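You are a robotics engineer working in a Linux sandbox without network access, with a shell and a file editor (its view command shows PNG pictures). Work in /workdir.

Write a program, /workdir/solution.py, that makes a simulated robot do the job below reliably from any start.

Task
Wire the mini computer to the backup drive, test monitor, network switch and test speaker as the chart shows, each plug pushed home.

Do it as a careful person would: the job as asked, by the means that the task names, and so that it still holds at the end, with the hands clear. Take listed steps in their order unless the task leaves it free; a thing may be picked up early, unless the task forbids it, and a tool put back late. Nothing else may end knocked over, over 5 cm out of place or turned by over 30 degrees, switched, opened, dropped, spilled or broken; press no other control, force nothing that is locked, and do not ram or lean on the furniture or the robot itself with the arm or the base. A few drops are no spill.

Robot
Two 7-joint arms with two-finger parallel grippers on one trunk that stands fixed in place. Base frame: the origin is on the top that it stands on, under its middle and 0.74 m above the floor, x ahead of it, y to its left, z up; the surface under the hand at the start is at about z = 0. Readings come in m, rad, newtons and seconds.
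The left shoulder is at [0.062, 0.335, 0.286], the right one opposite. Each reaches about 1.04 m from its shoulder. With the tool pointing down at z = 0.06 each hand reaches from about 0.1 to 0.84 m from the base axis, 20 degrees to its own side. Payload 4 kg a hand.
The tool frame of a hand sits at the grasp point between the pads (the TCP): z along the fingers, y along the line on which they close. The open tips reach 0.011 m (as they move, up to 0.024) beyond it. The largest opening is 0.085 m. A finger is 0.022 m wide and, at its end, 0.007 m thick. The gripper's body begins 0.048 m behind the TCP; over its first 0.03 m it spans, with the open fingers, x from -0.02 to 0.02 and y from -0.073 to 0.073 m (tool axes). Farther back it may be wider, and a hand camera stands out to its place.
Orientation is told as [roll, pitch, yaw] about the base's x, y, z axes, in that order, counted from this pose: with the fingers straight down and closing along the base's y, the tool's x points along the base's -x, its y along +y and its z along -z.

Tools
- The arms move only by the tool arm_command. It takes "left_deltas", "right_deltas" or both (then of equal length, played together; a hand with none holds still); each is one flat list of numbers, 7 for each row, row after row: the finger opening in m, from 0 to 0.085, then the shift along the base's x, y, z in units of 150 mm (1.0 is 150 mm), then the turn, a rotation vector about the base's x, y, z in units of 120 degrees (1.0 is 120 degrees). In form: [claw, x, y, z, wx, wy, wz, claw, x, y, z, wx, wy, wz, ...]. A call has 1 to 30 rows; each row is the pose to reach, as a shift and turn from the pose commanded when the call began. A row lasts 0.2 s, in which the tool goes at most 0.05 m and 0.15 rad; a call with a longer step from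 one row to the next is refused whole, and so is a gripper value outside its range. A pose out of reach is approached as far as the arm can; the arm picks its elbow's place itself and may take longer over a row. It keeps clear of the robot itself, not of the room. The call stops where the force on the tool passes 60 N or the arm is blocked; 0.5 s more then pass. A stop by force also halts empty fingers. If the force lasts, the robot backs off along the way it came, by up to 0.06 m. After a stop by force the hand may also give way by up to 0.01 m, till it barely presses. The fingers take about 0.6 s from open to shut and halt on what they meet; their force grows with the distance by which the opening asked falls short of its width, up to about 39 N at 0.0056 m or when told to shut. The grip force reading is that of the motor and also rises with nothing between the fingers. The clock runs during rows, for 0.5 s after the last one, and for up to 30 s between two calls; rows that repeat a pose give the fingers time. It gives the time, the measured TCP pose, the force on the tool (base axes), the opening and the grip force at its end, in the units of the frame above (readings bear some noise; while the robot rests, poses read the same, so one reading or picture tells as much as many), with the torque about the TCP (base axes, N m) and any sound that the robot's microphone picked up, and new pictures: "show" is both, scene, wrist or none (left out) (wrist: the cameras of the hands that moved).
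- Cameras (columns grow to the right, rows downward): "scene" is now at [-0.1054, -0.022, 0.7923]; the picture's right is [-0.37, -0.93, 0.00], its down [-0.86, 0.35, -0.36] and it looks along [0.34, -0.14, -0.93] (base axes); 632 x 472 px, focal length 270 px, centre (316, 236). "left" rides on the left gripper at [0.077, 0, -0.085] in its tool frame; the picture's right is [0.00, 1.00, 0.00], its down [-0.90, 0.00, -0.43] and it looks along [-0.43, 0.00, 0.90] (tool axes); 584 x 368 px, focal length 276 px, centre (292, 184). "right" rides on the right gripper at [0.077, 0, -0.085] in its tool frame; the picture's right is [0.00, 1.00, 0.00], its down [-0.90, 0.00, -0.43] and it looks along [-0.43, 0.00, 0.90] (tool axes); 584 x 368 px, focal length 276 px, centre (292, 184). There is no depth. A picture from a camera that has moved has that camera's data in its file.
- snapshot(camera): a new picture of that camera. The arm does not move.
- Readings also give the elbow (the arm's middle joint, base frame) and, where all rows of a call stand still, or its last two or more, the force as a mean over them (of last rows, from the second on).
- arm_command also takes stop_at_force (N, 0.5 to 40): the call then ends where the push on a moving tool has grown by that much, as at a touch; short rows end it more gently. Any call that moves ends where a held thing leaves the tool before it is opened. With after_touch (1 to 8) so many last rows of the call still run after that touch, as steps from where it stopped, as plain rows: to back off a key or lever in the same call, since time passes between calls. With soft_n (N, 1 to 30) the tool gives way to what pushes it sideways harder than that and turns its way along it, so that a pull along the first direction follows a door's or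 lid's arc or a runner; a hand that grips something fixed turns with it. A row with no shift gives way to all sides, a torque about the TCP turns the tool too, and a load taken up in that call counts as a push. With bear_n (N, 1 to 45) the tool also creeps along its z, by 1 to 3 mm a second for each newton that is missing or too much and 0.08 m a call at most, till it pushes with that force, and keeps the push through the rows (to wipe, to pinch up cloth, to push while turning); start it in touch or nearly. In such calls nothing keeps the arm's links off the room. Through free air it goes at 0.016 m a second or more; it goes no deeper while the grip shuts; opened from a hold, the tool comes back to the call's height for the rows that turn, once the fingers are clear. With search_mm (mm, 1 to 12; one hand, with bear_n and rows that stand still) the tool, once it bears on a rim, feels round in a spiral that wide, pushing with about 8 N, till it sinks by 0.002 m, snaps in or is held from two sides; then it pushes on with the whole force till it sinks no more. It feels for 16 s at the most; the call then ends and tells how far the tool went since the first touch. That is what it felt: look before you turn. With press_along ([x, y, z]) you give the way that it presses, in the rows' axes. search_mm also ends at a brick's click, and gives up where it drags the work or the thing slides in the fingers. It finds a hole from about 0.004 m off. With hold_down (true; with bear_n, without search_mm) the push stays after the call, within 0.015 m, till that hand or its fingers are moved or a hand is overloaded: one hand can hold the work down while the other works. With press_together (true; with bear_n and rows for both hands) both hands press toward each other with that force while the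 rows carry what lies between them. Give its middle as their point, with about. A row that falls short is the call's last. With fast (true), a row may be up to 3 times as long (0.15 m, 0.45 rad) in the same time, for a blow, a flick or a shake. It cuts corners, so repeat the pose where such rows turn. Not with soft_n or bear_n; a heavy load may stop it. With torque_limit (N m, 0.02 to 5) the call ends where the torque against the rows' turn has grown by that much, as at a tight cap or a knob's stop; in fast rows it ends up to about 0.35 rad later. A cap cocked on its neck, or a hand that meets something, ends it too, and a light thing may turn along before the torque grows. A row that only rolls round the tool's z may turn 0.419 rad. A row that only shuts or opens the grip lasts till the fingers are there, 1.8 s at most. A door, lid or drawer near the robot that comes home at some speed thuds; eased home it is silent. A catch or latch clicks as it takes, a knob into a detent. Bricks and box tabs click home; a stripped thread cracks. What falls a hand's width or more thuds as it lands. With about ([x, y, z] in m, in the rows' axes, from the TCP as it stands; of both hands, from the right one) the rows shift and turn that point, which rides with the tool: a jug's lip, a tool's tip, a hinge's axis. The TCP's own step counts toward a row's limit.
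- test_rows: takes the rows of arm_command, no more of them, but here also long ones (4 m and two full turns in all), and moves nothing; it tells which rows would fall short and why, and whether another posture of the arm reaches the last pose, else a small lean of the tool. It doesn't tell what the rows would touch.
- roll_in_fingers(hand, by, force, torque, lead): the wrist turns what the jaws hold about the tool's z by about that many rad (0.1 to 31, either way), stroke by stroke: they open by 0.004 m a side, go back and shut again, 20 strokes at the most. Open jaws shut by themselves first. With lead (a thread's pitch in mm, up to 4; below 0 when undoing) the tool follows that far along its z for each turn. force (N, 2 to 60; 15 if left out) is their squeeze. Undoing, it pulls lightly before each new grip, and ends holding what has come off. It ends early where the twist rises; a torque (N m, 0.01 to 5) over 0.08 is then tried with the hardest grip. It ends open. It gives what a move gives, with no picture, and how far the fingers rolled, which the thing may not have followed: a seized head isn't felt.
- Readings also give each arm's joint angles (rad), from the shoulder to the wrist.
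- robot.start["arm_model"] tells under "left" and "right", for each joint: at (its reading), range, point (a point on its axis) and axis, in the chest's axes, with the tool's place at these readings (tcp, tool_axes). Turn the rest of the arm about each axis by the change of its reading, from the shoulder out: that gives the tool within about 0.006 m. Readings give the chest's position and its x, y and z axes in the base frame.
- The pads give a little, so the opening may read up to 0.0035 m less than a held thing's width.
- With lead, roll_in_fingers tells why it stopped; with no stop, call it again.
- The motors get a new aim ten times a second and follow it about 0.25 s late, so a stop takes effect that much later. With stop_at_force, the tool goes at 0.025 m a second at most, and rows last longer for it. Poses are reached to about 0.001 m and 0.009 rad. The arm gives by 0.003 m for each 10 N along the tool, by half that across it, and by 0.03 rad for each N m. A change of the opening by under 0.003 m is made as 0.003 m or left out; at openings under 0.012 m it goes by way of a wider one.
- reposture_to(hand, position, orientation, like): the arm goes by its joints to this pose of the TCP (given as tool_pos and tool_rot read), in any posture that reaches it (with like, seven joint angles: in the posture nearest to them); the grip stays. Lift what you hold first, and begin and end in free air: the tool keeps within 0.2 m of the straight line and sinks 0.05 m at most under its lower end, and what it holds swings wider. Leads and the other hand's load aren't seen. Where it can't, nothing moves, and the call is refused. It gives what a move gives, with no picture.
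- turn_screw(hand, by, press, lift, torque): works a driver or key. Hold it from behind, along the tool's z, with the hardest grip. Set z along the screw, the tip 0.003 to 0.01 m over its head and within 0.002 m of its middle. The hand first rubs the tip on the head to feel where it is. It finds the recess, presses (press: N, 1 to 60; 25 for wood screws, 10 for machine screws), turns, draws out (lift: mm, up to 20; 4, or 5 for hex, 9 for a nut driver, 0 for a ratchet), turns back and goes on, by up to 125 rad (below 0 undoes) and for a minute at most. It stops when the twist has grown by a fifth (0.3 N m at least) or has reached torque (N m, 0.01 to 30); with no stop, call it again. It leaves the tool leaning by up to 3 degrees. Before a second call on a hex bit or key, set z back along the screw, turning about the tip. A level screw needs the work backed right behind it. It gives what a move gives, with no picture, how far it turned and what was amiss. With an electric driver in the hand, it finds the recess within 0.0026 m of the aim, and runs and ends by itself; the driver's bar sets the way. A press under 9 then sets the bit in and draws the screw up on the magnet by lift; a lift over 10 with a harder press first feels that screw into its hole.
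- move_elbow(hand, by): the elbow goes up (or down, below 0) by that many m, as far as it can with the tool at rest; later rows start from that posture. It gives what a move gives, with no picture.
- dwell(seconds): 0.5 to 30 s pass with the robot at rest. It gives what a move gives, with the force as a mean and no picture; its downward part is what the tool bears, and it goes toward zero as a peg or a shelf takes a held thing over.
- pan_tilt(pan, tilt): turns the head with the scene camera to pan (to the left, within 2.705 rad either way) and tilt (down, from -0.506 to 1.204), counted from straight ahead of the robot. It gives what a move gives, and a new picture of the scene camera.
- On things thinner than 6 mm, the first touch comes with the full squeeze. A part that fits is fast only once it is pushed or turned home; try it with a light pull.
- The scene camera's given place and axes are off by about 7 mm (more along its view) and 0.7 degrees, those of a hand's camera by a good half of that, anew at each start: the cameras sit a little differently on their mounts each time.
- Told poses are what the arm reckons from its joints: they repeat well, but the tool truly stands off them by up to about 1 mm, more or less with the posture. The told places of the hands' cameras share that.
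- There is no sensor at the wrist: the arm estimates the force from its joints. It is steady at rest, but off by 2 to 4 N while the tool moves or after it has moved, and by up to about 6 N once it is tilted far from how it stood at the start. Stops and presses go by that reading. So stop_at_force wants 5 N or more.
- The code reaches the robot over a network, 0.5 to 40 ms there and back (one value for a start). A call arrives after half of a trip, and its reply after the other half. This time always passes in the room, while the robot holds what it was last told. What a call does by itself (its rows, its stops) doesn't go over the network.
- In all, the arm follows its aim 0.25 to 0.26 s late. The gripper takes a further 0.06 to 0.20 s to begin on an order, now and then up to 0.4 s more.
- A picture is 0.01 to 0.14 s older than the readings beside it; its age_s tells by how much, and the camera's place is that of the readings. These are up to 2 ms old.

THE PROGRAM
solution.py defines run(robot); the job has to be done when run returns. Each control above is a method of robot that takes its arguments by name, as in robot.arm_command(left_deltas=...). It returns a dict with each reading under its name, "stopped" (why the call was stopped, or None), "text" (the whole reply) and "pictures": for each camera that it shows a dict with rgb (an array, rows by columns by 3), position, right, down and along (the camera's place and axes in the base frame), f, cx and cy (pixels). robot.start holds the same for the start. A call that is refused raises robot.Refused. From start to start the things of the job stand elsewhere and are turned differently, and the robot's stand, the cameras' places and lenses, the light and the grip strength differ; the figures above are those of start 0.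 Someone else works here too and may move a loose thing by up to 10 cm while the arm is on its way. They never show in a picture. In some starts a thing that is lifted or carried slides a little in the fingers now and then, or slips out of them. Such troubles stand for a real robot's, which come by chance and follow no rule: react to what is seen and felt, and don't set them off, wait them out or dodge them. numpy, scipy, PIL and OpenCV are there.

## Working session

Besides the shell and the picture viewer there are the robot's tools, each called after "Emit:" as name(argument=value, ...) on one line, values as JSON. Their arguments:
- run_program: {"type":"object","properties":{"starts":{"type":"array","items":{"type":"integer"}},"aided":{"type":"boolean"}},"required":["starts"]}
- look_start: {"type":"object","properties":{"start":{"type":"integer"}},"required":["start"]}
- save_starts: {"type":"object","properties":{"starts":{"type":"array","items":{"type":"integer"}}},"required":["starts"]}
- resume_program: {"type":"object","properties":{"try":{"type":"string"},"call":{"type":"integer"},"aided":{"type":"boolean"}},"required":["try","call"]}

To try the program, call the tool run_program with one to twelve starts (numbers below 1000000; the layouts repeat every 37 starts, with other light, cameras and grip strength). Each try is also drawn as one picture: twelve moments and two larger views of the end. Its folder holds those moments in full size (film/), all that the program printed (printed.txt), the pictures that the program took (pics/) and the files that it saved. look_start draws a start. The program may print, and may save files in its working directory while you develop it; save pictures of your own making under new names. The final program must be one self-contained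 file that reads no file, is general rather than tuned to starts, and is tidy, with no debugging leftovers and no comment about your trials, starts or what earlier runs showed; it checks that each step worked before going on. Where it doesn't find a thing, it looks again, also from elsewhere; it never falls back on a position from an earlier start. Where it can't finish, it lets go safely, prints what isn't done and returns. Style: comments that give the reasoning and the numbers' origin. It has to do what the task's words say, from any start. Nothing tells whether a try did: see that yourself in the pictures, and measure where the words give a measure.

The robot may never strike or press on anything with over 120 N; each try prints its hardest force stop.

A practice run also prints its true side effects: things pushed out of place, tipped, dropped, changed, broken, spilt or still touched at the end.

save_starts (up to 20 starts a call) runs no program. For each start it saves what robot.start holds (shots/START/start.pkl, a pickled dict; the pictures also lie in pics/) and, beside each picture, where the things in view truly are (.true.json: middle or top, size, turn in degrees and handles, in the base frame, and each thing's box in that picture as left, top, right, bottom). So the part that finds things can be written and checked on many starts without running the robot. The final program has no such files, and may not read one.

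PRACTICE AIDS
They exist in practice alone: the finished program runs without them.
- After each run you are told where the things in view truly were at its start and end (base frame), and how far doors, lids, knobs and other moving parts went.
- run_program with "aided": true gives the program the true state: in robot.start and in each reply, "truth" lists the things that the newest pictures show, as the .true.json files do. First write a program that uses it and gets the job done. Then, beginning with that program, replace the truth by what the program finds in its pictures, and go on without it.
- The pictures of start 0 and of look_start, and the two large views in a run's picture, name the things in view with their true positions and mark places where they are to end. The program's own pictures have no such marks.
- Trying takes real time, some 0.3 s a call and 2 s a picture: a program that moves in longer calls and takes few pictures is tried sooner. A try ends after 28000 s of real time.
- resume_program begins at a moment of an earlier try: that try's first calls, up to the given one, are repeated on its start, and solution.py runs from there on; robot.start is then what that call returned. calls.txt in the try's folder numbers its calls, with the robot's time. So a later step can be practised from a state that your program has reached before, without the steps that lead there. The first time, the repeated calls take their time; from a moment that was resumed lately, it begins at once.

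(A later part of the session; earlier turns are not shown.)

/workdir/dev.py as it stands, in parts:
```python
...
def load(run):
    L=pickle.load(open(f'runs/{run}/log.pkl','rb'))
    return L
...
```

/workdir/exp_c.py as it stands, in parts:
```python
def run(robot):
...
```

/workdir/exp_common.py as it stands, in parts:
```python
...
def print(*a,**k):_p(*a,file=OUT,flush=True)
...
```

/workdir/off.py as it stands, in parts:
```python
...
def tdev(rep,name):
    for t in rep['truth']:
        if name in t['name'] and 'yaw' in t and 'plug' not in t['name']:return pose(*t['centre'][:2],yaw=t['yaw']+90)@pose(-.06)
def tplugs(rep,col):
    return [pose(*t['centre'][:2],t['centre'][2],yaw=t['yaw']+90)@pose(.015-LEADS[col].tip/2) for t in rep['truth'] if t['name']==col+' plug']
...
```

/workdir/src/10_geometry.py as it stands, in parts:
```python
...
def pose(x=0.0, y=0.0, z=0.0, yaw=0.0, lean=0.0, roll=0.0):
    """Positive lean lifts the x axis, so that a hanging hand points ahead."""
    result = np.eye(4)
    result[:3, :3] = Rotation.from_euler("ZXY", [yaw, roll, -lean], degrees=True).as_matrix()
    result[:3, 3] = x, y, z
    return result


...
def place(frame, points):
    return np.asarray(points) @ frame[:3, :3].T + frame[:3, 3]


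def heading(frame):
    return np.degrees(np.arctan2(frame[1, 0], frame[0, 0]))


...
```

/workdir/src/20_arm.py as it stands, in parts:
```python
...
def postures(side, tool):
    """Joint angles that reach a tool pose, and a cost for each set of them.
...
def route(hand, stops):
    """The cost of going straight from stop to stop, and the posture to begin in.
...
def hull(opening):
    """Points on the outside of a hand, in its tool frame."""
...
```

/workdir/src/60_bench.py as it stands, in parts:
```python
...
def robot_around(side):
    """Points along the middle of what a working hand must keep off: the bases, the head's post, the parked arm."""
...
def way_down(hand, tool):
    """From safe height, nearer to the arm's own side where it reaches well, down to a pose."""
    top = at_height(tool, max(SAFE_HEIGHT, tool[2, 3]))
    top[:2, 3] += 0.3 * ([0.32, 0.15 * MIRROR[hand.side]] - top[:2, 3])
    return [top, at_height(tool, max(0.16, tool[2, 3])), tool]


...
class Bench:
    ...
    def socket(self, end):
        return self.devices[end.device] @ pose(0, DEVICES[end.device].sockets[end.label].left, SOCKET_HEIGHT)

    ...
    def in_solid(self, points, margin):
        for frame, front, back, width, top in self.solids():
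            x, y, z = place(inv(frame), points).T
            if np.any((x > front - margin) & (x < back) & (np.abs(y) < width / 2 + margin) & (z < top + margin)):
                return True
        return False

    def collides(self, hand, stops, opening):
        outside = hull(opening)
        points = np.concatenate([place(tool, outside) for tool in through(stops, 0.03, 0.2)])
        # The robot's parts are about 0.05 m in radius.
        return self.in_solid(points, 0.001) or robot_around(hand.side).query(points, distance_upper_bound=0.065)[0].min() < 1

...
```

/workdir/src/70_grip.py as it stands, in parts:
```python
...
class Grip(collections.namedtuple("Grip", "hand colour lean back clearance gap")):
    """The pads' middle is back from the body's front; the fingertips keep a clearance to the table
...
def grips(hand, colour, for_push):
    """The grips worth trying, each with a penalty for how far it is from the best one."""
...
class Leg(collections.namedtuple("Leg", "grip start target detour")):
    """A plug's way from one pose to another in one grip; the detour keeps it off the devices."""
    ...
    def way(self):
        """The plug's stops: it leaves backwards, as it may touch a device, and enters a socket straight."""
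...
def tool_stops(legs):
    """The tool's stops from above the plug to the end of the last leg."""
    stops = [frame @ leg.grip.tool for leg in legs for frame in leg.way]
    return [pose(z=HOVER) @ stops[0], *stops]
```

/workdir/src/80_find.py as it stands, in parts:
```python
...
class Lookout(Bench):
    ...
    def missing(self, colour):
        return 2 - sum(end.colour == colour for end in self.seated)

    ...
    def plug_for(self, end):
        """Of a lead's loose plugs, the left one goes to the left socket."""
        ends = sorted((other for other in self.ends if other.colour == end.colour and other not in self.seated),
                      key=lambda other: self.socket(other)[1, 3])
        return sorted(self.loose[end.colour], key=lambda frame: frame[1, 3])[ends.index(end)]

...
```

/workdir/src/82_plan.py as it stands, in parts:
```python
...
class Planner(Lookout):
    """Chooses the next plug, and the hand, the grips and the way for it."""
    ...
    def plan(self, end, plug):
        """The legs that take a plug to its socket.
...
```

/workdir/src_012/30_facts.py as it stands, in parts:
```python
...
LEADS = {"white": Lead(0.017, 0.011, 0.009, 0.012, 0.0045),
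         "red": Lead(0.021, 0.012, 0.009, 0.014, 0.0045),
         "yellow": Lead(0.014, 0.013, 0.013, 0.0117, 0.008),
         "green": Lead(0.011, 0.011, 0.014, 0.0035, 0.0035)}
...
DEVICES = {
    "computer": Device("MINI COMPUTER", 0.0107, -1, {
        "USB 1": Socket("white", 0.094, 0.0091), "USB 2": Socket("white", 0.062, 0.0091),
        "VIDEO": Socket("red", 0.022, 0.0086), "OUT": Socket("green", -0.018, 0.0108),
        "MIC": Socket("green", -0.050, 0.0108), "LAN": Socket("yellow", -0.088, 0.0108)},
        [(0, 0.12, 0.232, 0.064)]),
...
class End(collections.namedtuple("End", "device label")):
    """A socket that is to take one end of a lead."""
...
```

```bash
cd /workdir && cat src/82_plan.py src/84_work.py exp_c.py probes.py harness.py build.py dev.py off.py
```

```text
# ------------------------------------------------------------------ planning
class Planner(Lookout):
    """Chooses the next plug, and the hand, the grips and the way for it."""

    def __init__(self, robot):
        super().__init__(robot)
        self.failed = collections.defaultdict(list)     # for each end, the plans that came to nothing

    def other_end(self, end):
        return next(other for other in self.ends if other.colour == end.colour and other != end)

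    def next_end(self, waiting):
        """The end to plug in next. The leads are finished in their order, but one end
        of a later lead goes first if a cable would come to hang over its plug."""
        def buries(end):
            inverse = inv(self.socket(end))
            spots = [place(inverse @ frame, [-BODY / 2, 0, 0]) for colour, frames in self.loose.items()
                     for frame in frames if colour != end.colour]
            return sum(max(0.0, 1 + x / 0.14) for x, y, _ in spots if abs(y) < 0.028)

        return min((end for end in waiting if end.colour == waiting[0].colour or self.other_end(end) in waiting),
                   key=buries)

    def way_cost(self, legs):
        for leg in legs:
            aloft = [frame for frame in leg.way if frame[2, 3] == CARRY_HEIGHT]
            if self.in_solid(np.array([place(frame, [LEADS[leg.grip.colour].tip, 0, 0])
                                       for frame in through(aloft, 0.01)]), 0.005):
                return np.inf
        return self.cost(legs[0].grip.hand, tool_stops(legs), legs[0].grip.opening)

    def best_leg(self, end, hand, start, targets, covered, onward=()):
        """The cheapest leg to one of the (penalty, target), with its cost and that of the legs that follow."""
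        covered = covered[np.hypot(*(covered[:, :2] - start[:2, 3]).T) < 0.06]
        options = []
        for penalty, grip in grips(hand, end.colour, not onward):
            # What has failed counts against a grip, so that the next try differs.
            penalty += 4 * grip.crowding(start, covered) + sum(
                (legs[0].grip.back == grip.back) + 0.5 * (legs[0].grip.gap == grip.gap)
                + 0.5 * (legs[0].grip.lean == grip.lean) for legs in self.failed[end] if onward)
            options += [(penalty + extra + 10 * detour, Leg(grip, start, target, detour))
                        for extra, target in targets for detour in (0, 0.04)]
        known = {}

        def cost(leg):
            key = leg.grip.lean, leg.grip.back, id(leg.target), leg.detour    # the rest hardly changes the reach
            if key not in known:
                known[key] = self.way_cost([leg, *onward])
            return known[key]

        return cheapest(options, cost)

    def spots(self, end, plug):
        """Places to set a plug down on that do not stretch its lead, with a penalty for each."""
        colour, socket = end.colour, self.socket(end)
        anchor = self.socket(self.other_end(end))
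        length = max(distance(anchor, plug), distance(anchor, socket)) + 0.02
        others = self.covered(set(LEADS) - {colour})
        for x, y, yaw in itertools.product(np.arange(0.20, 0.38, 0.025), np.arange(-0.18, 0.181, 0.02),
                                           (0, -30, 30, -60, 60)):
            spot = pose(x, socket[1, 3] + y, LEADS[colour].height / 2, yaw=yaw)
            if (self.on_table(spot) and distance(spot, anchor) < length
                    and not self.in_solid(place(spot, [[0.015, 0, 0], [-BODY, 0, 0]]), 0.012)
                    and all(distance(spot, other) > 0.06 for other in self.loose[colour] if other is not plug)):
                yield (5 * (distance(spot, plug) + distance(spot, socket)) + (yaw / 60) ** 2
                       + 3 * cables_under(spot, others) + 2 * sum(
                           distance(spot, legs[0].target) < 0.03 for legs in self.failed[end])), spot

    def plan(self, end, plug):
        """The legs that take a plug to its socket.

        One leg does where the plug lies flat and an arm can push it home in the grip that
        it picks it up with. Else the plug is set down at a free spot and gripped anew.
        """
        covered = self.covered(LEADS)
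        # The audio plug is round, so the hand may lean sideways about it.
        rolls = (0, -15, 15, -30, 30) if end.colour == "green" else (0,)
        sockets = [((roll / 20) ** 2, self.socket(end) @ pose(roll=roll)) for roll in rolls]
        doubt = 3 * len(self.failed[end]) + 4 * cables_under(plug, self.covered(set(LEADS) - {end.colour}))
        plans = []
        for hand in () if on_socket(plug) else self.hands:
            cost, leg = self.best_leg(end, hand, plug, sockets, covered)
            plans.append((cost + doubt, [leg]))
        for penalty, spot in sorted(self.spots(end, plug), key=lambda item: item[0]):
            if penalty + 2 > min((cost for cost, _ in plans), default=np.inf) or len(plans) > 7:
                break
            for hand in self.hands:
                second_cost, second = self.best_leg(end, hand, spot, sockets, covered[:0])
                if second is not None:
                    cost, first = self.best_leg(end, hand, plug, [(0, spot)], covered, [second])
                    if first is not None:
                        plans.append((1 + penalty + cost + second_cost / 2, [first, second]))
        cost, legs = min(plans, key=lambda plan: plan[0], default=(np.inf, None))
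        if cost == np.inf:
            raise Setback("no arm can take the plug to its socket")
        return legs


def cables_under(plug, covered):
    """How many cables' worth of covered points lie where they would tilt a plug or come between the fingers."""
    x, y, _ = place(inv(plug), covered).T
    return np.sum((x > -BODY - 0.045) & (x < 0.012) & (np.abs(y) < np.where(x > -BODY - 0.005, 0.016, 0.008))) / 60


# ------------------------------------------------------------------ the work
FIRM_PUSH = 50          # N: a plug takes 45 at most, and a call is stopped at 60
# Aims at a socket, left and up: its mouth forgives 1.3 mm sideways, 1.2 mm too low and 3 mm too high.
AIMS = [(0, 0.0007), (0.0018, 0.0007), (-0.0018, 0.0007), (0, 0.0035), (0, -0.002)]


class Wiring(Planner):
    """Takes the plugs to their sockets."""

    def __init__(self, robot):
        super().__init__(robot)
        self.backed = {}        # the poses in which devices stood against the rail

    def back_up(self, name):
        """Slides a device back against the rail behind it, which then takes the push of its plugs."""
        middle = pose(*self.devices[name][:2, 3], 0.02)     # below the sockets, above the loose leads
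        options = []
        for hand, lean, roll in itertools.product(self.hands, (15, 22, 29), (0, -15, 15, -30, 30)):
            tool = pose(lean=lean, roll=roll) @ DOWN @ pose(0.011, 0, -FINGERTIP)
            stops = [middle @ pose(x, 0, z) @ tool for x, z in ((-0.02, 0.08), (-0.02, 0), (-0.007, 0), (0.05, 0))]
            options.append((((lean - 15) / 30) ** 2 + (roll / 20) ** 2, (hand, stops[:3], 0, stops[3:])))
        _, best = cheapest(options, lambda option: self.cost(*option))
        if best is None:
            return      # a plug can still go in while it pushes the device along
        hand, stops, _, far = best
        self.bring(hand, stops + far, 0)
        hand.go(*stops[1:], stop_at_force=TOUCH)
        hand.move(*far, step=0.004, stop_at_force=40)    # the computer slides at about 30 N
        self.devices[name] = pose(*place(hand.at, [-0.011, 0, FINGERTIP])[:2])
        hand.move(pose(-0.02) @ hand.at)
        self.survey(name)
        self.backed[name] = self.devices[name]

    def grasp(self, grip, plug):
        """Lowers the open fingers round a plug and shuts them; gives its pose in the tool frame."""
        hand = grip.hand
        hand.go(plug @ grip.tool, step=0.01, rest=1, stop_at_force=TOUCH)
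        hand.move(opening=0, rest=4)
        if abs(hand.opening - LEADS[grip.colour].width) > 0.0015:
            raise Setback("the fingers did not shut on the plug alone")
        # Shutting, the pads bring the plug into line; lengthwise and in height it stays put.
        in_line = hand.at @ inv(grip.tool)
        in_line = in_line @ pose((inv(in_line) @ plug)[0, 3])
        return inv(hand.at) @ pose(*in_line[:2, 3], plug[2, 3], yaw=heading(in_line))

    def pick(self, legs):
        """Takes hold of the plug at the start of its legs, after a last look from just above."""
        grip, plug = legs[0].grip, legs[0].start
        view = self.bring(grip.hand, tool_stops(legs), grip.opening)
        if not on_socket(plug):
            self.hide_devices(view)
            share = colour_maps(view)[grip.colour]
            plug, match = max((fit_lying(view, share, grip.colour, plug @ pose(x)) for x in (0, -0.004, 0.004)),
                              key=lambda fit: fit[1])
            if match < 0.42 or distance(plug, legs[0].start) > 0.012:
                raise Setback("the plug is no longer where it was")
        grip.hand.go(pose(z=0.03) @ plug @ grip.tool, stop_at_force=TOUCH)
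        return self.grasp(grip, plug)

    def carry(self, leg, held):
        """Takes a held plug to just before its socket, or down on to the table."""
        hand = leg.grip.hand
        way = [frame @ inv(held) for frame in leg._replace(start=hand.at @ held).way[1:]]
        hand.go(*way[:-1], step=0.02, rest=2, look=on_socket(leg.target), stop_at_force=TOUCH)
        if not on_socket(leg.target):
            hand.move(pose(z=0.0005) @ way[-1], step=0.01, stop_at_force=8)

    def regrip(self, old, new, spot):
        """Changes the grip on a plug that has been set down, which lets it settle flat.

        Its stiff cable would turn it away, so the pads stay within 2 mm of it.
        """
        hand, colour = new.hand, new.colour
        hand.move(opening=LEADS[colour].width + 0.004, rest=3)
        halfway = new._replace(lean=(old.lean + new.lean) / 2, back=(old.back + new.back) / 2, clearance=0.003)
        hand.go(spot @ halfway.tool, spot @ new.tool, step=0.005, rest=2, look=True, stop_at_force=TOUCH)
        shift, _, _ = fit_held(View(hand), colour, inv(hand.at) @ spot)
        return self.grasp(new, spot @ pose(shift))

    def press(self, hand, held, socket, tip, aim):
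        """Pushes a plug straight in till it snaps home or sticks; gives how deep its tip got."""
        goal = np.array([-tip - 0.002, *aim, 0, 0, 0])
        hand.go(socket @ nudge(goal) @ inv(held), rest=1)
        unloaded = hand.force
        while True:
            # The arm gives by 0.6 mm a newton, so each step adds little more than 3 N.
            goal[0] += 0.002
            moved = hand.move(socket @ nudge(goal) @ inv(held))
            plug = inv(socket) @ hand.at @ held
            depth, force = tip + plug[0, 3], (hand.force - unloaded) @ socket[:3, :3]
            snapped = "snap" in hand.reply["text"]
            if snapped or not moved or -force[0] > (FIRM_PUSH if depth > 0.002 else 18) or depth > tip + 0.004:
                return depth, snapped
            # Under load the hand sinks, drifts and tilts, which would jam the plug. So half of the
            # side force is given way to, at 2.3 N a millimetre, and most of the tilt is taken back.
            goal[1:3] += 0.5 * force[1:] / 2300
            goal[3:] -= 0.7 * turn_between(np.eye(4), plug)

    def insert(self, end, leg, held):
        """Puts the plug that the hand holds before a socket into it."""
        hand, lead, name = leg.grip.hand, LEADS[end.colour], end.device
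        view = View(hand)
        shift, tilt, match = fit_held(view, end.colour, held)
        # The measure scatters by 1 mm and 1 degree; plugs have jammed from a tilt of 5 degrees.
        leeway = 1 + 0.3 * len(self.failed[end])
        if match < 0.04 or abs(shift) > 0.004 * leeway or abs(tilt) > 3.5 * leeway:
            raise Setback("the plug has shifted in the fingers")
        held = held @ pose(shift - BODY / 2, lean=np.sign(tilt) * max(abs(tilt) - 1.5, 0)) @ pose(BODY / 2)
        view = self.without_leads(view)
        view.hide(place(hand.at @ held, box((-BODY - 0.06, lead.tip), (-lead.width / 2, lead.width / 2),
                                            (-lead.height / 2, lead.height / 2))))
        frame, match, _ = search_front(view, name, self.devices[name], 0.004, 0.004, 0,
                                       left=DEVICES[name].sockets[end.label].left, trust=0.03)
        if match < 0.4:
            raise Setback("the socket is no longer where it was")
        socket = frame @ inv(self.devices[name]) @ leg.target
        for aim in AIMS:
            depth, snapped = self.press(hand, held, socket, lead.tip, aim)
            if snapped:
                return
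            self.pull_out(hand, socket, lead.tip)
            if depth > 0.002:
                break
        raise Setback("the plug did not go home")

    @staticmethod
    def pull_out(hand, socket, tip):
        hand.move(hand.at)
        hand.move(socket @ pose(-tip - APPROACH) @ inv(socket) @ hand.told, step=0.004, rest=1)

    def connect(self, end):
        """One try at an end."""
        name, colour = end.device, end.colour
        gap = self.gap(self.survey(name), end)
        if gap < np.inf:    # left half way in by an earlier try
            plug = self.socket(end) @ pose(-gap)
        else:
            if name not in self.backed or distance(self.backed[name], self.devices[name]) > 0.002:
                self.back_up(name)
            plug = self.locate(end)
        legs = self.plan(end, plug)
        hand, held = legs[0].grip.hand, None
        try:
            held = self.pick(legs)
            if on_socket(plug):
                self.pull_out(hand, plug, LEADS[colour].tip)
            for before, leg in zip([None, *legs], legs):
                if before:
                    held = self.regrip(before.grip, leg.grip, leg.start)
                self.carry(leg, held)
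            self.insert(end, leg, held)
            self.seated.append(end)
            self.loose[colour] = [frame for frame in self.loose[colour] if frame is not plug]
        except Setback:
            self.failed[end].append(legs)
            if held is not None and hand.told_opening == 0 and hand.opening > 0.005:
                self.carry(leg._replace(target=legs[0].target if on_socket(plug) else leg.start), held)
            raise
        finally:
            hand.move(hand.at, opening=max(LEADS[colour].width, hand.opening) + 0.008, rest=3)
            hand.move(pose(z=0.05) @ hand.told)


def run(robot):
    w=Wiring(robot)
    for h in w.hands[::-1]:w.calibrate(h)
    w.find_devices();note('DEV',{n:_s(f) for n,f in w.devices.items()})
    w.look_at(pose(*(w.devices['computer'][:2,3]+[.25,-.02]),.17),35,.36);_LOG[-1][3].update(tag='chart')
    w.ends=[End(*e) for e in (('computer','USB 2'),('drive','USB'),('computer','VIDEO'),('monitor','VIDEO'),('computer','LAN'),('switch','3'),('computer','OUT'),('speaker','IN'))]
    w.sweep(LEADS);tries=collections.Counter()
    while True:
        waiting=[e for e in w.ends if e not in w.seated and tries[e]<4]
        if not waiting:break
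        e=w.next_end(waiting);tries[e]+=1
        try:w.connect(e)
        except Setback as s:note('SETBACK',tuple(e),s)
    for n in DEVICES:
        v=w.survey(n)
        for e in w.ends:
            if e.device==n:w.gap(v,e)
    for h in w.hands:w.park(h)
    print('seated',len(w.seated),'tries',sum(tries.values()))
# ======================================================= dev probes (not in the final program)
def _tag(cls,name,fn):
    f=getattr(cls,name)
    def g(self,*a,**k):
        n=len(_LOG);r=f(self,*a,**k);fn(self,r,n,*a,**k);return r
    setattr(cls,name,g)
def _cal(self,r,n,hand):
    for e in _LOG[n:]:
        if e[3]['pictures']:e[3]['tag']='cal'
def _truth(colour,T):
    "true plug nearest to T, in T's frame"
    P=[pose(*t['centre'],yaw=t['yaw']+90)@pose(.015-LEADS[colour].tip/2) for t in _LOG[-1][3].get('truth',[]) if t['name']==colour+' plug' and 'yaw' in t]
    return 'true '+_ps(inv(T)@min(P,key=lambda p:distance(p,T))) if P else ''
def _tdev(name,T):
    return ['true '+_ps(inv(T)@pose(*t['centre'][:2],yaw=t['yaw']+90)@pose(-.06)) for t in _LOG[-1][3].get('truth',[]) if name in t['name'] and 'yaw' in t]
def _s(T):return '(%.0f %.0f y%.0f)'%(*(T[:2,3]*1000),heading(T))
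def _press(s,r,n,hand,held,so,tip,aim):
    out=[];F0=None
    for e in _LOG[n:]:
        h=Hand.__new__(Hand);h.side=hand.side;h._read(e[3])
        if F0 is None:F0=h.force;continue
        p=(inv(so)@h.at@held)[:3,3]*1000;F=(h.force-F0)@so[:3,:3]
        out.append('%.1f:%.0f'%(p[0],-F[0]))
    note('PRESS',np.array(aim)*1000,'SNAP' if r[1] else 'NO','peak',max(int(o.split(':')[1]) for o in out),p.round(1),F.round(0),' '.join(out))
_tag(Bench,'calibrate',_cal)
_tag(Lookout,'scan',lambda s,r,n,*a,**k:(_LOG[-1][3].update(tag='scan',devices=dict(s.devices),seated=[tuple(e) for e in s.seated]),note('SCAN',{c[0]:[_s(f) for f in v] for c,v in s.loose.items()})))
_tag(Lookout,'survey',lambda s,r,n,name:(_LOG[-1][3].update(tag='survey',device=name,frame=s.devices[name],seated=[tuple(e) for e in s.seated]),note('SURVEY',name,_ps(s.devices[name]),*_tdev(name,s.devices[name]))))
_tag(Lookout,'gap',lambda s,r,n,view,end:note('GAP',tuple(end),'%.2f'%(r*1000),_truth(end.colour,s.socket(end))))
_tag(Planner,'plan',lambda s,r,n,end,plug:note('PLAN',tuple(end),r[0].hand.side,tuple(r[0])[2:],_s(r[1]),'->',_ps(r[2]),r[3]))
_tag(Wiring,'pick',lambda s,r,n,grip,*a:(_LOG[-1][3].update(tag='grip',held=r,colour=grip.colour),note('HELD',_ps(grip.tool@r),_truth(grip.colour,grip.hand.at@r))))
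def _carry(s,r,n,grip,held,target,detour):
    for e in _LOG[n:]:
        if e[3]['pictures']:e[3].update(tag='carried',held=held,colour=grip.colour)
    if target[2,3]>.02:note('CARRIED',_truth(grip.colour,grip.hand.at@held))
_tag(Wiring,'carry',_carry)
_tag(Wiring,'press',_press)

# ======================================================= dev harness (not in the final program)
import pickle as _pickle, time as _time, traceback as _tb
_OUT=open('out.txt','w');_LOG=[]
np.set_printoptions(precision=4,suppress=True,linewidth=220)
def note(*a):print(*a,file=_OUT,flush=True)
def _ps(T):
    e=Rotation.from_matrix(T[:3,:3]).as_euler('ZXY',degrees=True)
    return '(%.1f %.1f %.1f | y%.1f l%.1f r%.1f)'%(*(T[:3,3]*1000),e[0],-e[2],e[1])
class _Rec:
    def __init__(s,robot):
        s._r=robot;s.start=robot.start;s.Refused=robot.Refused;s.n=0;s._keep('start',{},robot.start)
    def _keep(s,name,kw,rep):
        r={k:v for k,v in rep.items() if k!='pictures'}
        r['pictures']={c:dict(p,rgb=cv2.imencode('.png',np.ascontiguousarray(p['rgb']))[1]) for c,p in (rep.get('pictures') or {}).items()}
        _LOG.append((s.n,name,kw,r))
    def __getattr__(s,name):
        f=getattr(s._r,name)
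        def g(**kw):
            s.n+=1
            try:rep=f(**kw)
            except s.Refused as e:
                note('#%d'%s.n,name,'REFUSED',e);raise
            s._keep(name,kw,rep)
            side=kw.get('hand') or ('left' if 'left_deltas' in kw else 'right')
            known=('stops so far','time_s','left_','right_','chest','head','truth','left joints','right joints')
            extra=[l[:260] for l in rep['text'].split('\n') if l and not l.startswith(known)]
            if side+'_tool_pos' in rep:
                T=np.eye(4);T[:3,:3]=Rotation.from_euler('xyz',rep[side+'_tool_rot']).as_matrix();T[:3,3]=rep[side+'_tool_pos']
                note('#%d'%s.n,name[:3],side[0],'t%.0f'%rep['time_s'],_ps(T),'F',np.round(rep[side+'_ft_force'],1),'o%.1f'%(rep[side+'_opening']*1000),'q',np.round(rep[side+'_joint angles'],1),'ey%.2f'%rep[side+'_elbow'][1],'PIC' if rep.get('pictures') else '',*extra)
            else:note('#%d'%s.n,name,*extra)
            return rep
        return g
_run=run
def run(robot):
    global REC
    REC=_Rec(robot);t=_time.process_time()
    try:_run(REC)
    except Exception:
        note(_tb.format_exc());print(_tb.format_exc()[-400:])
    finally:
        note('cpu %.0f'%(_time.process_time()-t))
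        _pickle.dump(_LOG,open('log.pkl','wb'))
import sys,glob
parts=sys.argv[1:]
open('solution.py','w').write(''.join(open(p).read() for p in parts))
import pickle,cv2,numpy as np,glob
def load(run):
    L=pickle.load(open(f'runs/{run}/log.pkl','rb'))
    return L
def rgb(p):return cv2.imdecode(p['rgb'],cv2.IMREAD_COLOR) if p['rgb'].ndim<3 else p['rgb']
def dec(r):
    r=dict(r);r['pictures']={c:dict(p,rgb=rgb(p)) for c,p in r['pictures'].items()};return r
def sheet(ims,n,fn='v/a.png',scale=1):
    h=max(i.shape[0] for i in ims);w=max(i.shape[1] for i in ims)
    ims=[i if i.ndim==3 else np.dstack([i]*3) for i in ims]
    ims=[np.pad(np.clip(i,0,255).astype(np.uint8),((0,h-i.shape[0]+2),(0,w-i.shape[1]+2),(0,0))) for i in ims]
    ims+=[ims[0]*0]*(-len(ims)%n)
    im=np.vstack([np.hstack(ims[i:i+n]) for i in range(0,len(ims),n)])
    if scale!=1:im=cv2.resize(im,None,fx=scale,fy=scale,interpolation=cv2.INTER_AREA if scale<1 else cv2.INTER_CUBIC)
    cv2.imwrite(fn,im[...,::-1])
import glob,os
for f in sorted(glob.glob('/workdir/src/[1-8]*.py')):exec(compile(open(f).read(),f,'exec'))
from dev import *
np.set_printoptions(precision=3,suppress=True,linewidth=200)
class FH(Hand):
    def __init__(s,rep,side=None,mount=None):
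        rep=dec(rep);s.side=side or list(rep['pictures'])[0];s._read(rep);s.mount=mount
def ps(T):
    e=Rotation.from_matrix(T[:3,:3]).as_euler('ZXY',degrees=True)
    return '(%.1f %.1f %.1f | y%.1f l%.1f r%.1f)'%(*(T[:3,3]*1000),e[0],-e[2],e[1])
def views(run):
    "list of (n,tag,View,reply) with calibrated mounts"
    L=[(n,r,FH(r)) for n,name,kw,r in load(run)[1:] if r['pictures']];M={}
    for side in('left','right'):
        V=[View(h) for n,r,h in L if h.side==side and (r.get('tag') in('cal','plugs','chart') if run<'008' else r.get('tag')=='cal')]
        M[side]=fit_mount(V) if V else None
        if V and M[side] is None:print('no mount',run,side)
    for n,r,h in L:h.mount=M[h.side]
    return [(n,r.get('tag'),View(h),r) for n,r,h in L]
def old(run):
    L=pickle.load(open(f'runs/{run}/log.pkl','rb'))
    M=pickle.load(open('m0.pkl','rb'))
    return [(i,t,View(FH(r,s,M[s])),r) for i,(s,t,r) in enumerate(L)]
def tdev(rep,name):
    for t in rep['truth']:
        if name in t['name'] and 'yaw' in t and 'plug' not in t['name']:return pose(*t['centre'][:2],yaw=t['yaw']+90)@pose(-.06)
def tplugs(rep,col):
    return [pose(*t['centre'][:2],t['centre'][2],yaw=t['yaw']+90)@pose(.015-LEADS[col].tip/2) for t in rep['truth'] if t['name']==col+' plug']
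SURV=['007_start%d'%k for k in (1,4,9,11,14,15,17,19)]
```

```bash
cd /workdir && cat t8.py; ls shots | head -30; ls shots/3 shots/3/pics; python3 -c "
import json
d=json.load(open('shots/3/pics/000_scene.true.json'))
print(json.dumps(d)[:3000])"; nproc; free -g
```

```text
from off import *
import json,time
WIRE={'white':('USB 2','drive','USB'),'red':('VIDEO','monitor','VIDEO'),'yellow':('LAN','switch','3'),'green':('OUT','speaker','IN')}
def sock(D,d,l):return D[d]@pose(0,DEVICES[d].sockets[l].left,SOCKET_HEIGHT)
for k in range(20):
    class R:start=pickle.load(open(f'shots/{k}/start.pkl','rb'))
    T={}
    for f in glob.glob(f'shots/{k}/pics/*.true.json'):
        for t in json.load(open(f))['things']:
            if 'yaw' in t:T[t['name'],tuple(t['centre'])]=t
    rep={'truth':list(T.values())};b=Bench(R)
    D={d:tdev(rep,d) for d in DEVICES if tdev(rep,d) is not None}
    N={'monitor':.335,'speaker':-.355,'switch':-.212,'drive':.182,'computer':0}
    x=max(f[0,3] for f in D.values());y0=np.median([f[1,3]-N[d] for d,f in D.items()])
    for d,y in N.items():D.setdefault(d,pose(x,y0+y))
    b.devices=D;s=f'{k:2d}';t0=time.time()
    for col,d,l in(('green','speaker','IN'),('yellow','switch','3'),('red','monitor','VIDEO')):
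        so=sock(D,d,l);s+=' | %s %.0f %.0f %.0f'%(d[:3],so[0,3]*1000,so[1,3]*1000,heading(so))
        for rolls in([0],[-15,15,-30,30]) if col=='green' else ([0],):
            opts=[(pen+(r/30)**2,(g,r)) for pen,g in grips(b.hands,col,True) if g.gap>.005 and g.clearance<.002 for r in rolls]
            cst,o=cheapest(opts,lambda o:b.cost(o[0].hand,o[0].way(so,so@pose(roll=o[1]),0)[-3:],o[0].opening))
            s+=' '+(f'[{o[0].hand.side[0]}{o[0].lean:3d} b{o[0].back*1000:.0f}{" R%d"%o[1] if o[1] else ""} {cst:.1f}]' if o else '[ NONE ]')
    print(s)
0
1
10
11
12
13
14
15
16
17
18
19
2
3
4
5
6
7
8
9
shots/3:
pics
start.pkl

shots/3/pics:
000_left.json
000_left.png
000_left.true.json
000_right.json
000_right.png
000_right.true.json
000_scene.json
000_scene.png
000_scene.true.json
{"time_s": 0.0, "things": [{"name": "white usb lead", "centre": [0.237, 0.156, 0.003], "corners": [[0.204, 0.116, 0.002], [0.242, 0.082, 0.006], [0.305, 0.184, 0.006], [0.258, 0.203, 0.002]], "top_z": 0.006, "box": [276, 233, 318, 269]}, {"name": "white plug", "centre": [0.265, 0.067, 0.006], "size": [0.017, 0.011, 0.039], "yaw": -122.0, "tilt": 90, "foot_top_z": [0.0, 0.011], "box": [317, 245, 330, 258]}, {"name": "white plug", "centre": [0.329, 0.169, 0.006], "size": [0.017, 0.011, 0.039], "yaw": -122.0, "tilt": 90, "foot_top_z": [0.0, 0.011], "box": [285, 221, 299, 234]}, {"name": "red video lead", "centre": [0.218, 0.199, 0.003], "corners": [[0.201, 0.343, 0.002], [0.21, 0.051, 0.002], [0.301, 0.056, 0.006], [0.291, 0.369, 0.006]], "top_z": 0.006, "box": [220, 228, 333, 273]}, {"name": "red plug", "centre": [0.329, 0.057, 0.006], "size": [0.021, 0.012, 0.039], "yaw": -88.0, "tilt": 90, "foot_top_z": [0.0, 0.012], "box": [327, 225, 335, 240]}, {"name": "red plug", "centre": [0.318, 0.369,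 0.006], "size": [0.021, 0.012, 0.039], "yaw": -88.0, "tilt": 90, "foot_top_z": [0.0, 0.012], "box": [221, 214, 231, 229]}, {"name": "yellow network lead", "centre": [0.206, -0.167, 0.003], "corners": [[0.179, -0.112, 0.002], [0.225, -0.226, 0.002], [0.275, -0.215, 0.007], [0.222, -0.086, 0.007]], "top_z": 0.007, "box": [377, 263, 432, 294]}, {"name": "yellow plug", "centre": [0.25, -0.075, 0.007], "size": [0.014, 0.013, 0.043], "yaw": -68.0, "tilt": 90, "foot_top_z": [0.0, 0.013], "box": [370, 255, 379, 273]}, {"name": "yellow plug", "centre": [0.302, -0.204, 0.007], "size": [0.014, 0.013, 0.043], "yaw": -68.0, "tilt": 90, "foot_top_z": [0.0, 0.013], "box": [418, 245, 428, 263]}, {"name": "green audio lead", "centre": [0.181, -0.197, 0.003], "corners": [[0.127, -0.051, 0.002], [0.216, -0.351, 0.002], [0.309, -0.334, 0.006], [0.211, -0.012, 0.006]], "top_z": 0.006, "box": [349, 258, 480, 309]}, {"name": "green plug", "centre": [0.24, -0.004, 0.006], "size": [0.011, 0.011, 0.044], "yaw": -73.0, "tilt": 90, "foot_top_z": [0.0, 0.011], "box": [346, 255, 351, 273]}, {"name": "green plug", "centre": [0.337, -0.325, 0.006], "size": [0.011, 0.011, 0.044], "yaw": -73.0, "tilt": 90, "foot_top_z": [0.0, 0.011], "box": [463, 241, 472, 258]}, {"name": "backup drive", "centre": [0.444, 0.177, 0.055], "size": [0.072, 0.12, 0.11], "yaw": -93.0, "tilt": 0, "foot_top_z": [0.0, 0.11], "box": [277, 154, 313, 213]}, {"name": "test speaker", "centre": [0.457, -0.364, 0.075], "size": [0.092, 0.12, 0.15], "yaw": -92.0, "tilt": 0, "foot_top_z": [0.0, 0.15], "box": [461, 163, 524, 234]}, {"name": "test monitor", "centre": [0.458, 0.334, 0.101], "size": [0.2, 0.12, 0.202], "yaw": -90.0, "tilt": 0, "foot_top_z": [0.0, 0.202], "box": [200, 127, 280, 204]}, {"name": "network switch", "centre": [0.429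, -0.223, 0.031], "size": [0.132, 0.12, 0.062], "yaw": -90.0, "tilt": 0, "foot_top_z": [0.0, 0.062], "box": [406, 185, 461, 236]}]}
2
               total        used        free      shared  buff/cache   available
Mem:               3           0           3           0           0           3
Swap:              0           0           0
```

```bash
cd /workdir && cat > t12.py <<'E'
from off import *
import json,time,sys
ENDS=[End(*e) for e in (('computer','USB 2'),('drive','USB'),('computer','VIDEO'),('monitor','VIDEO'),('computer','LAN'),('switch','3'),('computer','OUT'),('speaker','IN'))]
def layout(k):
    class R:start=pickle.load(open(f'shots/{k}/start.pkl','rb'))
    T={}
    for f in glob.glob(f'shots/{k}/pics/*.true.json'):
        for t in json.load(open(f))['things']:
            if 'yaw' in t:T[t['name'],tuple(t['centre'])]=t
    rep={'truth':list(T.values())};b=Planner(R)
    D={d:tdev(rep,d) for d in DEVICES if tdev(rep,d) is not None}
    N={'monitor':.335,'speaker':-.355,'switch':-.212,'drive':.182,'computer':0}
    x=max(f[0,3] for f in D.values());y0=np.median([f[1,3]-N[d] for d,f in D.items()])
    for d,y in N.items():D.setdefault(d,pose(x,y0+y))
    b.devices={d:pose(x,f[1,3],yaw=heading(f)*.3) for d,f in D.items()};b.ends=ENDS
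    b.loose={c:tplugs(rep,c) for c in LEADS}
    return b
if __name__=='__main__':
  for k in map(int,sys.argv[1:]) if sys.argv[1:] else range(20):
    b=layout(k);s=f'{k:2d}';t0=time.time()
    for e in ENDS:
        if len(b.loose[e.colour])<b.missing(e.colour):s+=' | --';continue
        p=b.plug_for(e)
        try:
            legs=b.plan(e,p)
            s+=' | %s'%legs[0].grip.hand.side[0]+'>'.join('%d/%.0f%s'%(l.grip.lean,l.grip.back*1000,'D' if l.detour else '') for l in legs)
            r=Rotation.from_matrix(legs[-1].target[:3,:3]).as_euler('ZXY',degrees=True)[1]
            if abs(r)>1:s+='R%.0f'%r
        except Setback as x:s+=' | NONE(%.0f %.0f y%.0f)'%(*(p[:2,3]*1000),heading(p))
        b.seated.append(e);b.loose[e.colour]=[f for f in b.loose[e.colour] if f is not p]
    print(s,' %.0fs'%(time.time()-t0),flush=True)
E
timeout 550 python3 t12.py
```

```text
 0 | l5/20 | r5/20 | l5/20 | l-10/20 | l5/20 | l5/20 | l5/20 | r0/15>20/20R30  545s
```

```bash
cd /workdir && cat > t13.py <<'E'
from t12 import *
import cProfile,pstats
b=layout(0)
print({d:ps(f) for d,f in b.devices.items()})
print({c:[ps(f) for f in v] for c,v in b.loose.items()})
e=ENDS[0];p=b.plug_for(e)
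cProfile.run('b.plan(e,p)','/tmp/p')
pstats.Stats('/tmp/p').sort_stats('cumtime').print_stats(14)
# which final grips work for the speaker at all
e=ENDS[7]
for h in b.hands:
  for roll in (0,-15,15,-30,30):
    s=''
    for lean in range(-10,41,5):
        g=Grip(h,'green',lean,.02,.001,.007);so=b.socket(e)@pose(roll=roll)
        st=[f@g.tool for f in Leg(g,so,so,0).way[-3:]]
        r=route(h,st)[0];c=b.collides(h,st,g.opening)
        s+=' %d:%.1f%s'%(lean,r,'X' if c else '')
    print(h.side,roll,s)
E
timeout 300 python3 t13.py 2>&1 | cut -c1-220
```

```text
{'computer': '(394.1 -48.9 0.0 | y-0.9 l-0.0 r0.0)', 'drive': '(394.1 129.2 0.0 | y-1.2 l-0.0 r0.0)', 'switch': '(394.1 -253.0 0.0 | y-0.3 l-0.0 r0.0)', 'speaker': '(394.1 -390.6 0.0 | y-3.3 l-0.0 r0.0)', 'monitor': '(39
{'white': ['(264.4 9.7 6.0 | y-37.0 l-0.0 r0.0)', '(336.4 105.7 6.0 | y-37.0 l-0.0 r0.0)'], 'red': ['(324.4 -8.7 6.0 | y7.0 l-0.0 r0.0)', '(283.4 301.3 6.0 | y7.0 l-0.0 r0.0)'], 'yellow': ['(293.4 -156.3 7.0 | y-9.0 l-0.
Tue Dec 29 20:41:14 2026    /tmp/p

         234874 function calls (234866 primitive calls) in 0.290 seconds

   Ordered by: cumulative time
   List reduced from 188 to 14 due to restriction <14>

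   ncalls  tottime  percall  cumtime  percall filename:lineno(function)
        1    0.000    0.000    0.290    0.290 {built-in method builtins.exec}
        1    0.000    0.000    0.290    0.290 <string>:1(<module>)
        1    0.000    0.000    0.290    0.290 /workdir/src/82_plan.py:69(plan)
        2    0.000    0.000    0.196    0.098 /workdir/src/82_plan.py:32(best_leg)
        2    0.000    0.000    0.193    0.097 /workdir/src/60_bench.py:24(cheapest)
        8    0.000    0.000    0.193    0.024 /workdir/src/82_plan.py:45(cost)
        8    0.000    0.000    0.193    0.024 /workdir/src/82_plan.py:24(way_cost)
        8    0.000    0.000    0.188    0.023 /workdir/src/60_bench.py:71(cost)
        8    0.019    0.002    0.163    0.020 /workdir/src/20_arm.py:62(route)
     1449    0.001    0.000    0.084    0.000 {built-in method builtins.sorted}
      292    0.002    0.000    0.083    0.000 /workdir/src/82_plan.py:53(spots)
     5522    0.077    0.000    0.077    0.000 {method 'reduce' of 'numpy.ufunc' objects}
      120    0.013    0.000    0.074    0.001 /workdir/src/20_arm.py:25(postures)
      120    0.000    0.000    0.064    0.001 {method 'max' of 'numpy.ndarray' objects}


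left 0  -10:infX -5:infX 0:infX 5:infX 10:infX 15:infX 20:inf 25:inf 30:inf 35:1.0X 40:0.7X
left -15  -10:infX -5:infX 0:0.5X 5:0.2X 10:0.1X 15:0.1X 20:0.0 25:0.1 30:0.1 35:0.1X 40:0.1X
left 15  -10:infX -5:infX 0:infX 5:infX 10:infX 15:infX 20:inf 25:inf 30:inf 35:infX 40:infX
left -30  -10:0.1X -5:0.1X 0:0.0X 5:0.0X 10:0.0X 15:0.0X 20:0.1 25:0.1 30:0.1 35:0.2X 40:0.2X
left 30  -10:infX -5:infX 0:infX 5:infX 10:infX 15:infX 20:inf 25:inf 30:inf 35:inf 40:inf
right 0  -10:0.4X -5:0.3X 0:0.2X 5:0.3X 10:infX 15:infX 20:inf 25:inf 30:inf 35:infX 40:infX
right -15  -10:0.2X -5:0.2X 0:0.2X 5:0.4X 10:infX 15:infX 20:inf 25:inf 30:inf 35:infX 40:infX
right 15  -10:0.1X -5:0.1X 0:0.1X 5:0.1X 10:0.3X 15:infX 20:inf 25:inf 30:inf 35:inf 40:infX
right -30  -10:0.2X -5:0.2X 0:0.2X 5:0.3X 10:0.6X 15:infX 20:inf 25:inf 30:inf 35:infX 40:infX
right 30  -10:0.1X -5:0.1X 0:0.1X 5:0.1X 10:0.1X 15:0.2X 20:0.5 25:inf 30:inf 35:inf 40:inf
```

```bash
cd /workdir && grep -h "PLAN ('speaker'" runs/012_*/out.txt runs/009*/out.txt; cat > t13.py <<'E'
from t12 import *
b=layout(0)
e=ENDS[7];p=b.plug_for(e);print(ps(p),ps(b.socket(e)))
h=b.hands[0]
for roll in (-15,-30):
    for lean in range(20,41,5):
        g=Grip(h,'green',lean,.02,.001,.007);so=b.socket(e)@pose(roll=roll)
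        st=tool_stops([Leg(g,p,so,0)]);st=way_down(h,st[0])+st[1:]
        out=hull(g.opening)
        print(roll,lean,'route %.1f'%route(h,st)[0],[ '%.1f'%postures('left',t)[1].min() for t in st],['%d%.0f'%(b.in_solid(place(t,out),.001),1000*robot_around('left').query(place(t,out))[0].min()) for t in st])
E
timeout 300 python3 t13.py 2>&1 | cut -c1-220
```

```text
PLAN ('speaker', 'IN') left (20, 0.02, 0.001, 0.007, False) (331 -321 y9) -> (399.3 -380.2 36.0 | y0.2 l-0.0 r-15.0) 0
PLAN ('speaker', 'IN') right (0, 0.024, 0.001, 0.007, False) (279 -518 y-3) -> (300.0 -533.9 5.5 | y35.0 l-0.0 r0.0) 0
PLAN ('speaker', 'IN') right (20, 0.02, 0.001, 0.007, False) (319 -462 y32) -> (349.3 -513.7 36.0 | y-0.2 l0.0 r15.0) 0
PLAN ('speaker', 'IN') left (20, 0.015, 0.001, 0.007, False) (316 -340 y2) -> (398.9 -358.4 36.0 | y0.6 l-0.0 r0.0) 0
PLAN ('speaker', 'IN') left (20, 0.015, 0.001, 0.007, False) (316 -340 y2) -> (398.8 -358.4 36.0 | y0.6 l-0.0 r0.0) 0
PLAN ('speaker', 'IN') left (20, 0.015, 0.001, 0.007, False) (316 -339 y3) -> (398.9 -358.2 36.0 | y0.6 l-0.0 r0.0) 0
PLAN ('speaker', 'IN') left (20, 0.015, 0.001, 0.007, False) (316 -340 y2) -> (398.9 -358.5 36.0 | y0.7 l-0.0 r0.0) 0
PLAN ('speaker', 'IN') right (10, 0.015, 0.001, 0.007, False) (349 -495 y-15) -> (350.0 -479.8 5.5 | y35.0 l-0.0 r0.0) 0
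PLAN ('speaker', 'IN') right (10, 0.015, 0.001, 0.007, False) (362 -484 y-13) -> (350.0 -480.1 5.5 | y35.0 l-0.0 r0.0) 0
PLAN ('speaker', 'IN') right (10, 0.015, 0.001, 0.007, False) (362 -491 y-16) -> (350.0 -479.7 5.5 | y35.0 l-0.0 r0.0) 0
PLAN ('speaker', 'IN') right (10, 0.015, 0.001, 0.007, False) (363 -482 y-10) -> (350.0 -479.9 5.5 | y35.0 l-0.0 r0.0) 0
PLAN ('speaker', 'IN') left (20, 0.02, 0.001, 0.007, False) (350 -334 y7) -> (396.3 -354.1 36.0 | y3.6 l-0.0 r0.0) 0
PLAN ('speaker', 'IN') left (25, 0.015, 0.001, 0.007, False) (346 -322 y14) -> (399.3 -365.3 36.0 | y0.7 l-0.0 r0.0) 0
PLAN ('speaker', 'IN') left (25, 0.015, 0.001, 0.007, False) (346 -323 y15) -> (398.9 -365.4 36.0 | y0.8 l-0.0 r0.0) 0
PLAN ('speaker', 'IN') left (25, 0.015, 0.001, 0.007, False) (346 -322 y15) -> (398.8 -365.3 36.0 | y0.8 l-0.0 r0.0) 0
PLAN ('speaker', 'IN') left (25, 0.015, 0.001, 0.007, False) (346 -323 y15) -> (399.5 -365.3 36.0 | y0.6 l-0.0 r0.0) 0
(339.9 -425.0 6.0 | y7.0 l-0.0 r0.0) (394.1 -390.6 36.0 | y-3.3 l-0.0 r0.0)
-15 20 route inf ['0.0', 'inf', 'inf', 'inf', 'inf', '0.0', '0.0', '0.0'] ['0133', '085', '089', '0103', '076', '0120', '0121', '0150']
-15 25 route inf ['0.0', 'inf', 'inf', 'inf', 'inf', '0.0', '0.0', '0.0'] ['0126', '060', '070', '090', '057', '095', '098', '0127']
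-15 30 route inf ['0.0', 'inf', 'inf', 'inf', 'inf', '0.0', '0.0', '0.0'] ['0117', '037', '058', '081', '047', '073', '078', '0107']
-15 35 route inf ['0.0', 'inf', 'inf', 'inf', 'inf', '0.0', '0.0', '0.0'] ['099', '022', '057', '074', '050', '055', '057', '086']
-15 40 route inf ['0.0', 'inf', 'inf', 'inf', 'inf', '0.0', '0.0', '0.0'] ['082', '027', '066', '072', '063', '038', '039', '067']
-30 20 route inf ['0.0', 'inf', 'inf', 'inf', 'inf', '0.0', '0.0', '0.0'] ['0133', '085', '089', '0103', '076', '0143', '0137', '0164']
-30 25 route inf ['0.0', 'inf', 'inf', 'inf', 'inf', '0.0', '0.0', '0.0'] ['0126', '060', '070', '090', '057', '0118', '0111', '0138']
-30 30 route inf ['0.0', 'inf', 'inf', 'inf', 'inf', '0.1', '0.1', '0.1'] ['0117', '037', '058', '081', '047', '091', '086', '0113']
-30 35 route inf ['0.0', 'inf', 'inf', 'inf', 'inf', '0.1', '0.1', '0.1'] ['099', '022', '057', '074', '050', '064', '063', '090']
-30 40 route inf ['0.0', 'inf', 'inf', 'inf', 'inf', '0.1', '0.1', '0.1'] ['082', '027', '066', '072', '063', '040', '040', '068']
```

```bash
cd /workdir && python3 - <<'E'
s=open('src/82_plan.py').read()
s=s.replace('''        self.failed = collections.defaultdict(list)     # for each end, the plans that came to nothing
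''','''        self.failed = collections.defaultdict(list)     # for each end, the plans that came to nothing
        self.known = {}         # what has been worked out for the plan in the making
''')
s=s.replace('''    def way_cost(self, legs):
        for leg in legs:
            aloft''','''    def fits(self, grip, plug):
        """Whether a hand can stand at a plug's pose at all: a quick test before whole ways are tried."""
        key = grip.hand, grip.lean, grip.back, plug.tobytes()
        if key not in self.known:
            tool = plug @ grip.tool
            self.known[key] = (postures(grip.hand.side, tool)[1].min() < np.inf
                               and not self.collides(grip.hand, [tool], LEADS[grip.colour].width))
        return self.known[key]

    def way_cost(self, legs):
        for leg in legs:
            aloft''')
s=s.replace('''        for penalty, grip in grips(hand, end.colour, not onward):
            # What''','''        for penalty, grip in grips(hand, end.colour, not onward):
            reached = [(extra, target) for extra, target in targets if self.fits(grip, target)]
            if not reached or not self.fits(grip, start):
                continue
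            # What''')
s=s.replace('''                        for extra, target in targets for detour in (0, 0.04)]''','''                        for extra, target in reached for detour in (0, 0.04)]''')
s=s.replace('''        covered = self.covered(LEADS)
        # The audio''','''        self.known.clear()
        covered = self.covered(LEADS)
        # The audio''')
open('src/82_plan.py','w').write(s)
E
timeout 400 python3 t12.py
```

```text
 0 | l5/20 | r5/20 | l5/20 | l-10/20 | l5/20 | l5/20 | l5/20 | r0/15>20/20R30  8s
 1 | l5/20 | r15/20 | l5/20 | l-5/20 | l5/20 | l5/20 | l5/20 | l20/20R-15  2s
 2 | r5/20 | r15/20 | l5/20 | r15/20 | l5/20 | l5/20 | l5/20 | l10/15>20/20R-15  3s
 3 | r5/20 | r15/20 | l5/20 | l0/20 | l5/20 | l5/20 | l5/20 | r0/24>20/20R30  94s
 4 | l5/20 | l5/20 | l40/24>5/20 | r15/20 | l5/20 | l15/20 | l5/20 | r0/15>20/20R15  8s
 5 | r5/20 | r15/20 | l5/25 | r20/20 | l5/20 | l5/20 | l5/20 | r0/15>20/20R30  28s
 6 | l5/20 | r15/20 | l5/20 | r0/6>15/15 | l5/20 | l5/20 | l5/20 | r0/15>20/20R30  25s
 7 | l5/20 | r15/20 | l5/20 | r20/20 | l5/20 | l5/20 | l5/20 | l20/15  3s
 8 | l5/20 | r10/20 | l5/20 | r15/20 | l5/20 | l5/20 | l5/20 | l10/15>20/20  3s
 9 | l5/20 | l5/20 | l5/20 | r10/20 | l5/20 | r0/20 | l5/20 | r10/15>20/15  3s
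10 | l5/20 | r10/20 | l5/20 | r20/20 | l5/20 | l5/20 | l5/20 | NONE(296 -379 y-2)  48s
11 | l5/20 | l5/20 | l5/20 | r5/20 | l5/20 | r-20/15>-5/20 | l5/20 | r0/15>20/20R15  4s
12 | l5/20 | l5/20 | l5/20 | r15/20 | l5/20 | l10/20 | l5/20 | r0/15>20/20R15  6s
13 | l5/20 | r10/20 | l5/20 | l-10/20 | l5/20 | l5/20 | l5/20 | NONE(315 -343 y14)  87s
14 | l5/20 | l5/20 | r5/20 | r15/20 | l5/20 | l5/20 | r5/20 | l10/24>20/20  6s
15 | l5/20 | r5/20 | l5/20 | r-10/6>5/20 | l5/20 | l10/20 | l5/20 | NONE(252 -475 y-9)  18s
16 | r5/20 | r15/20 | r5/20 | l-10/20 | l5/20 | l5/20 | l5/20 | NONE(297 -379 y0)  34s
17 | l5/20 | r5/20 | l5/20 | r15/20 | l5/20 | l15/20 | l5/20 | r10/15>20/20R15  3s
```

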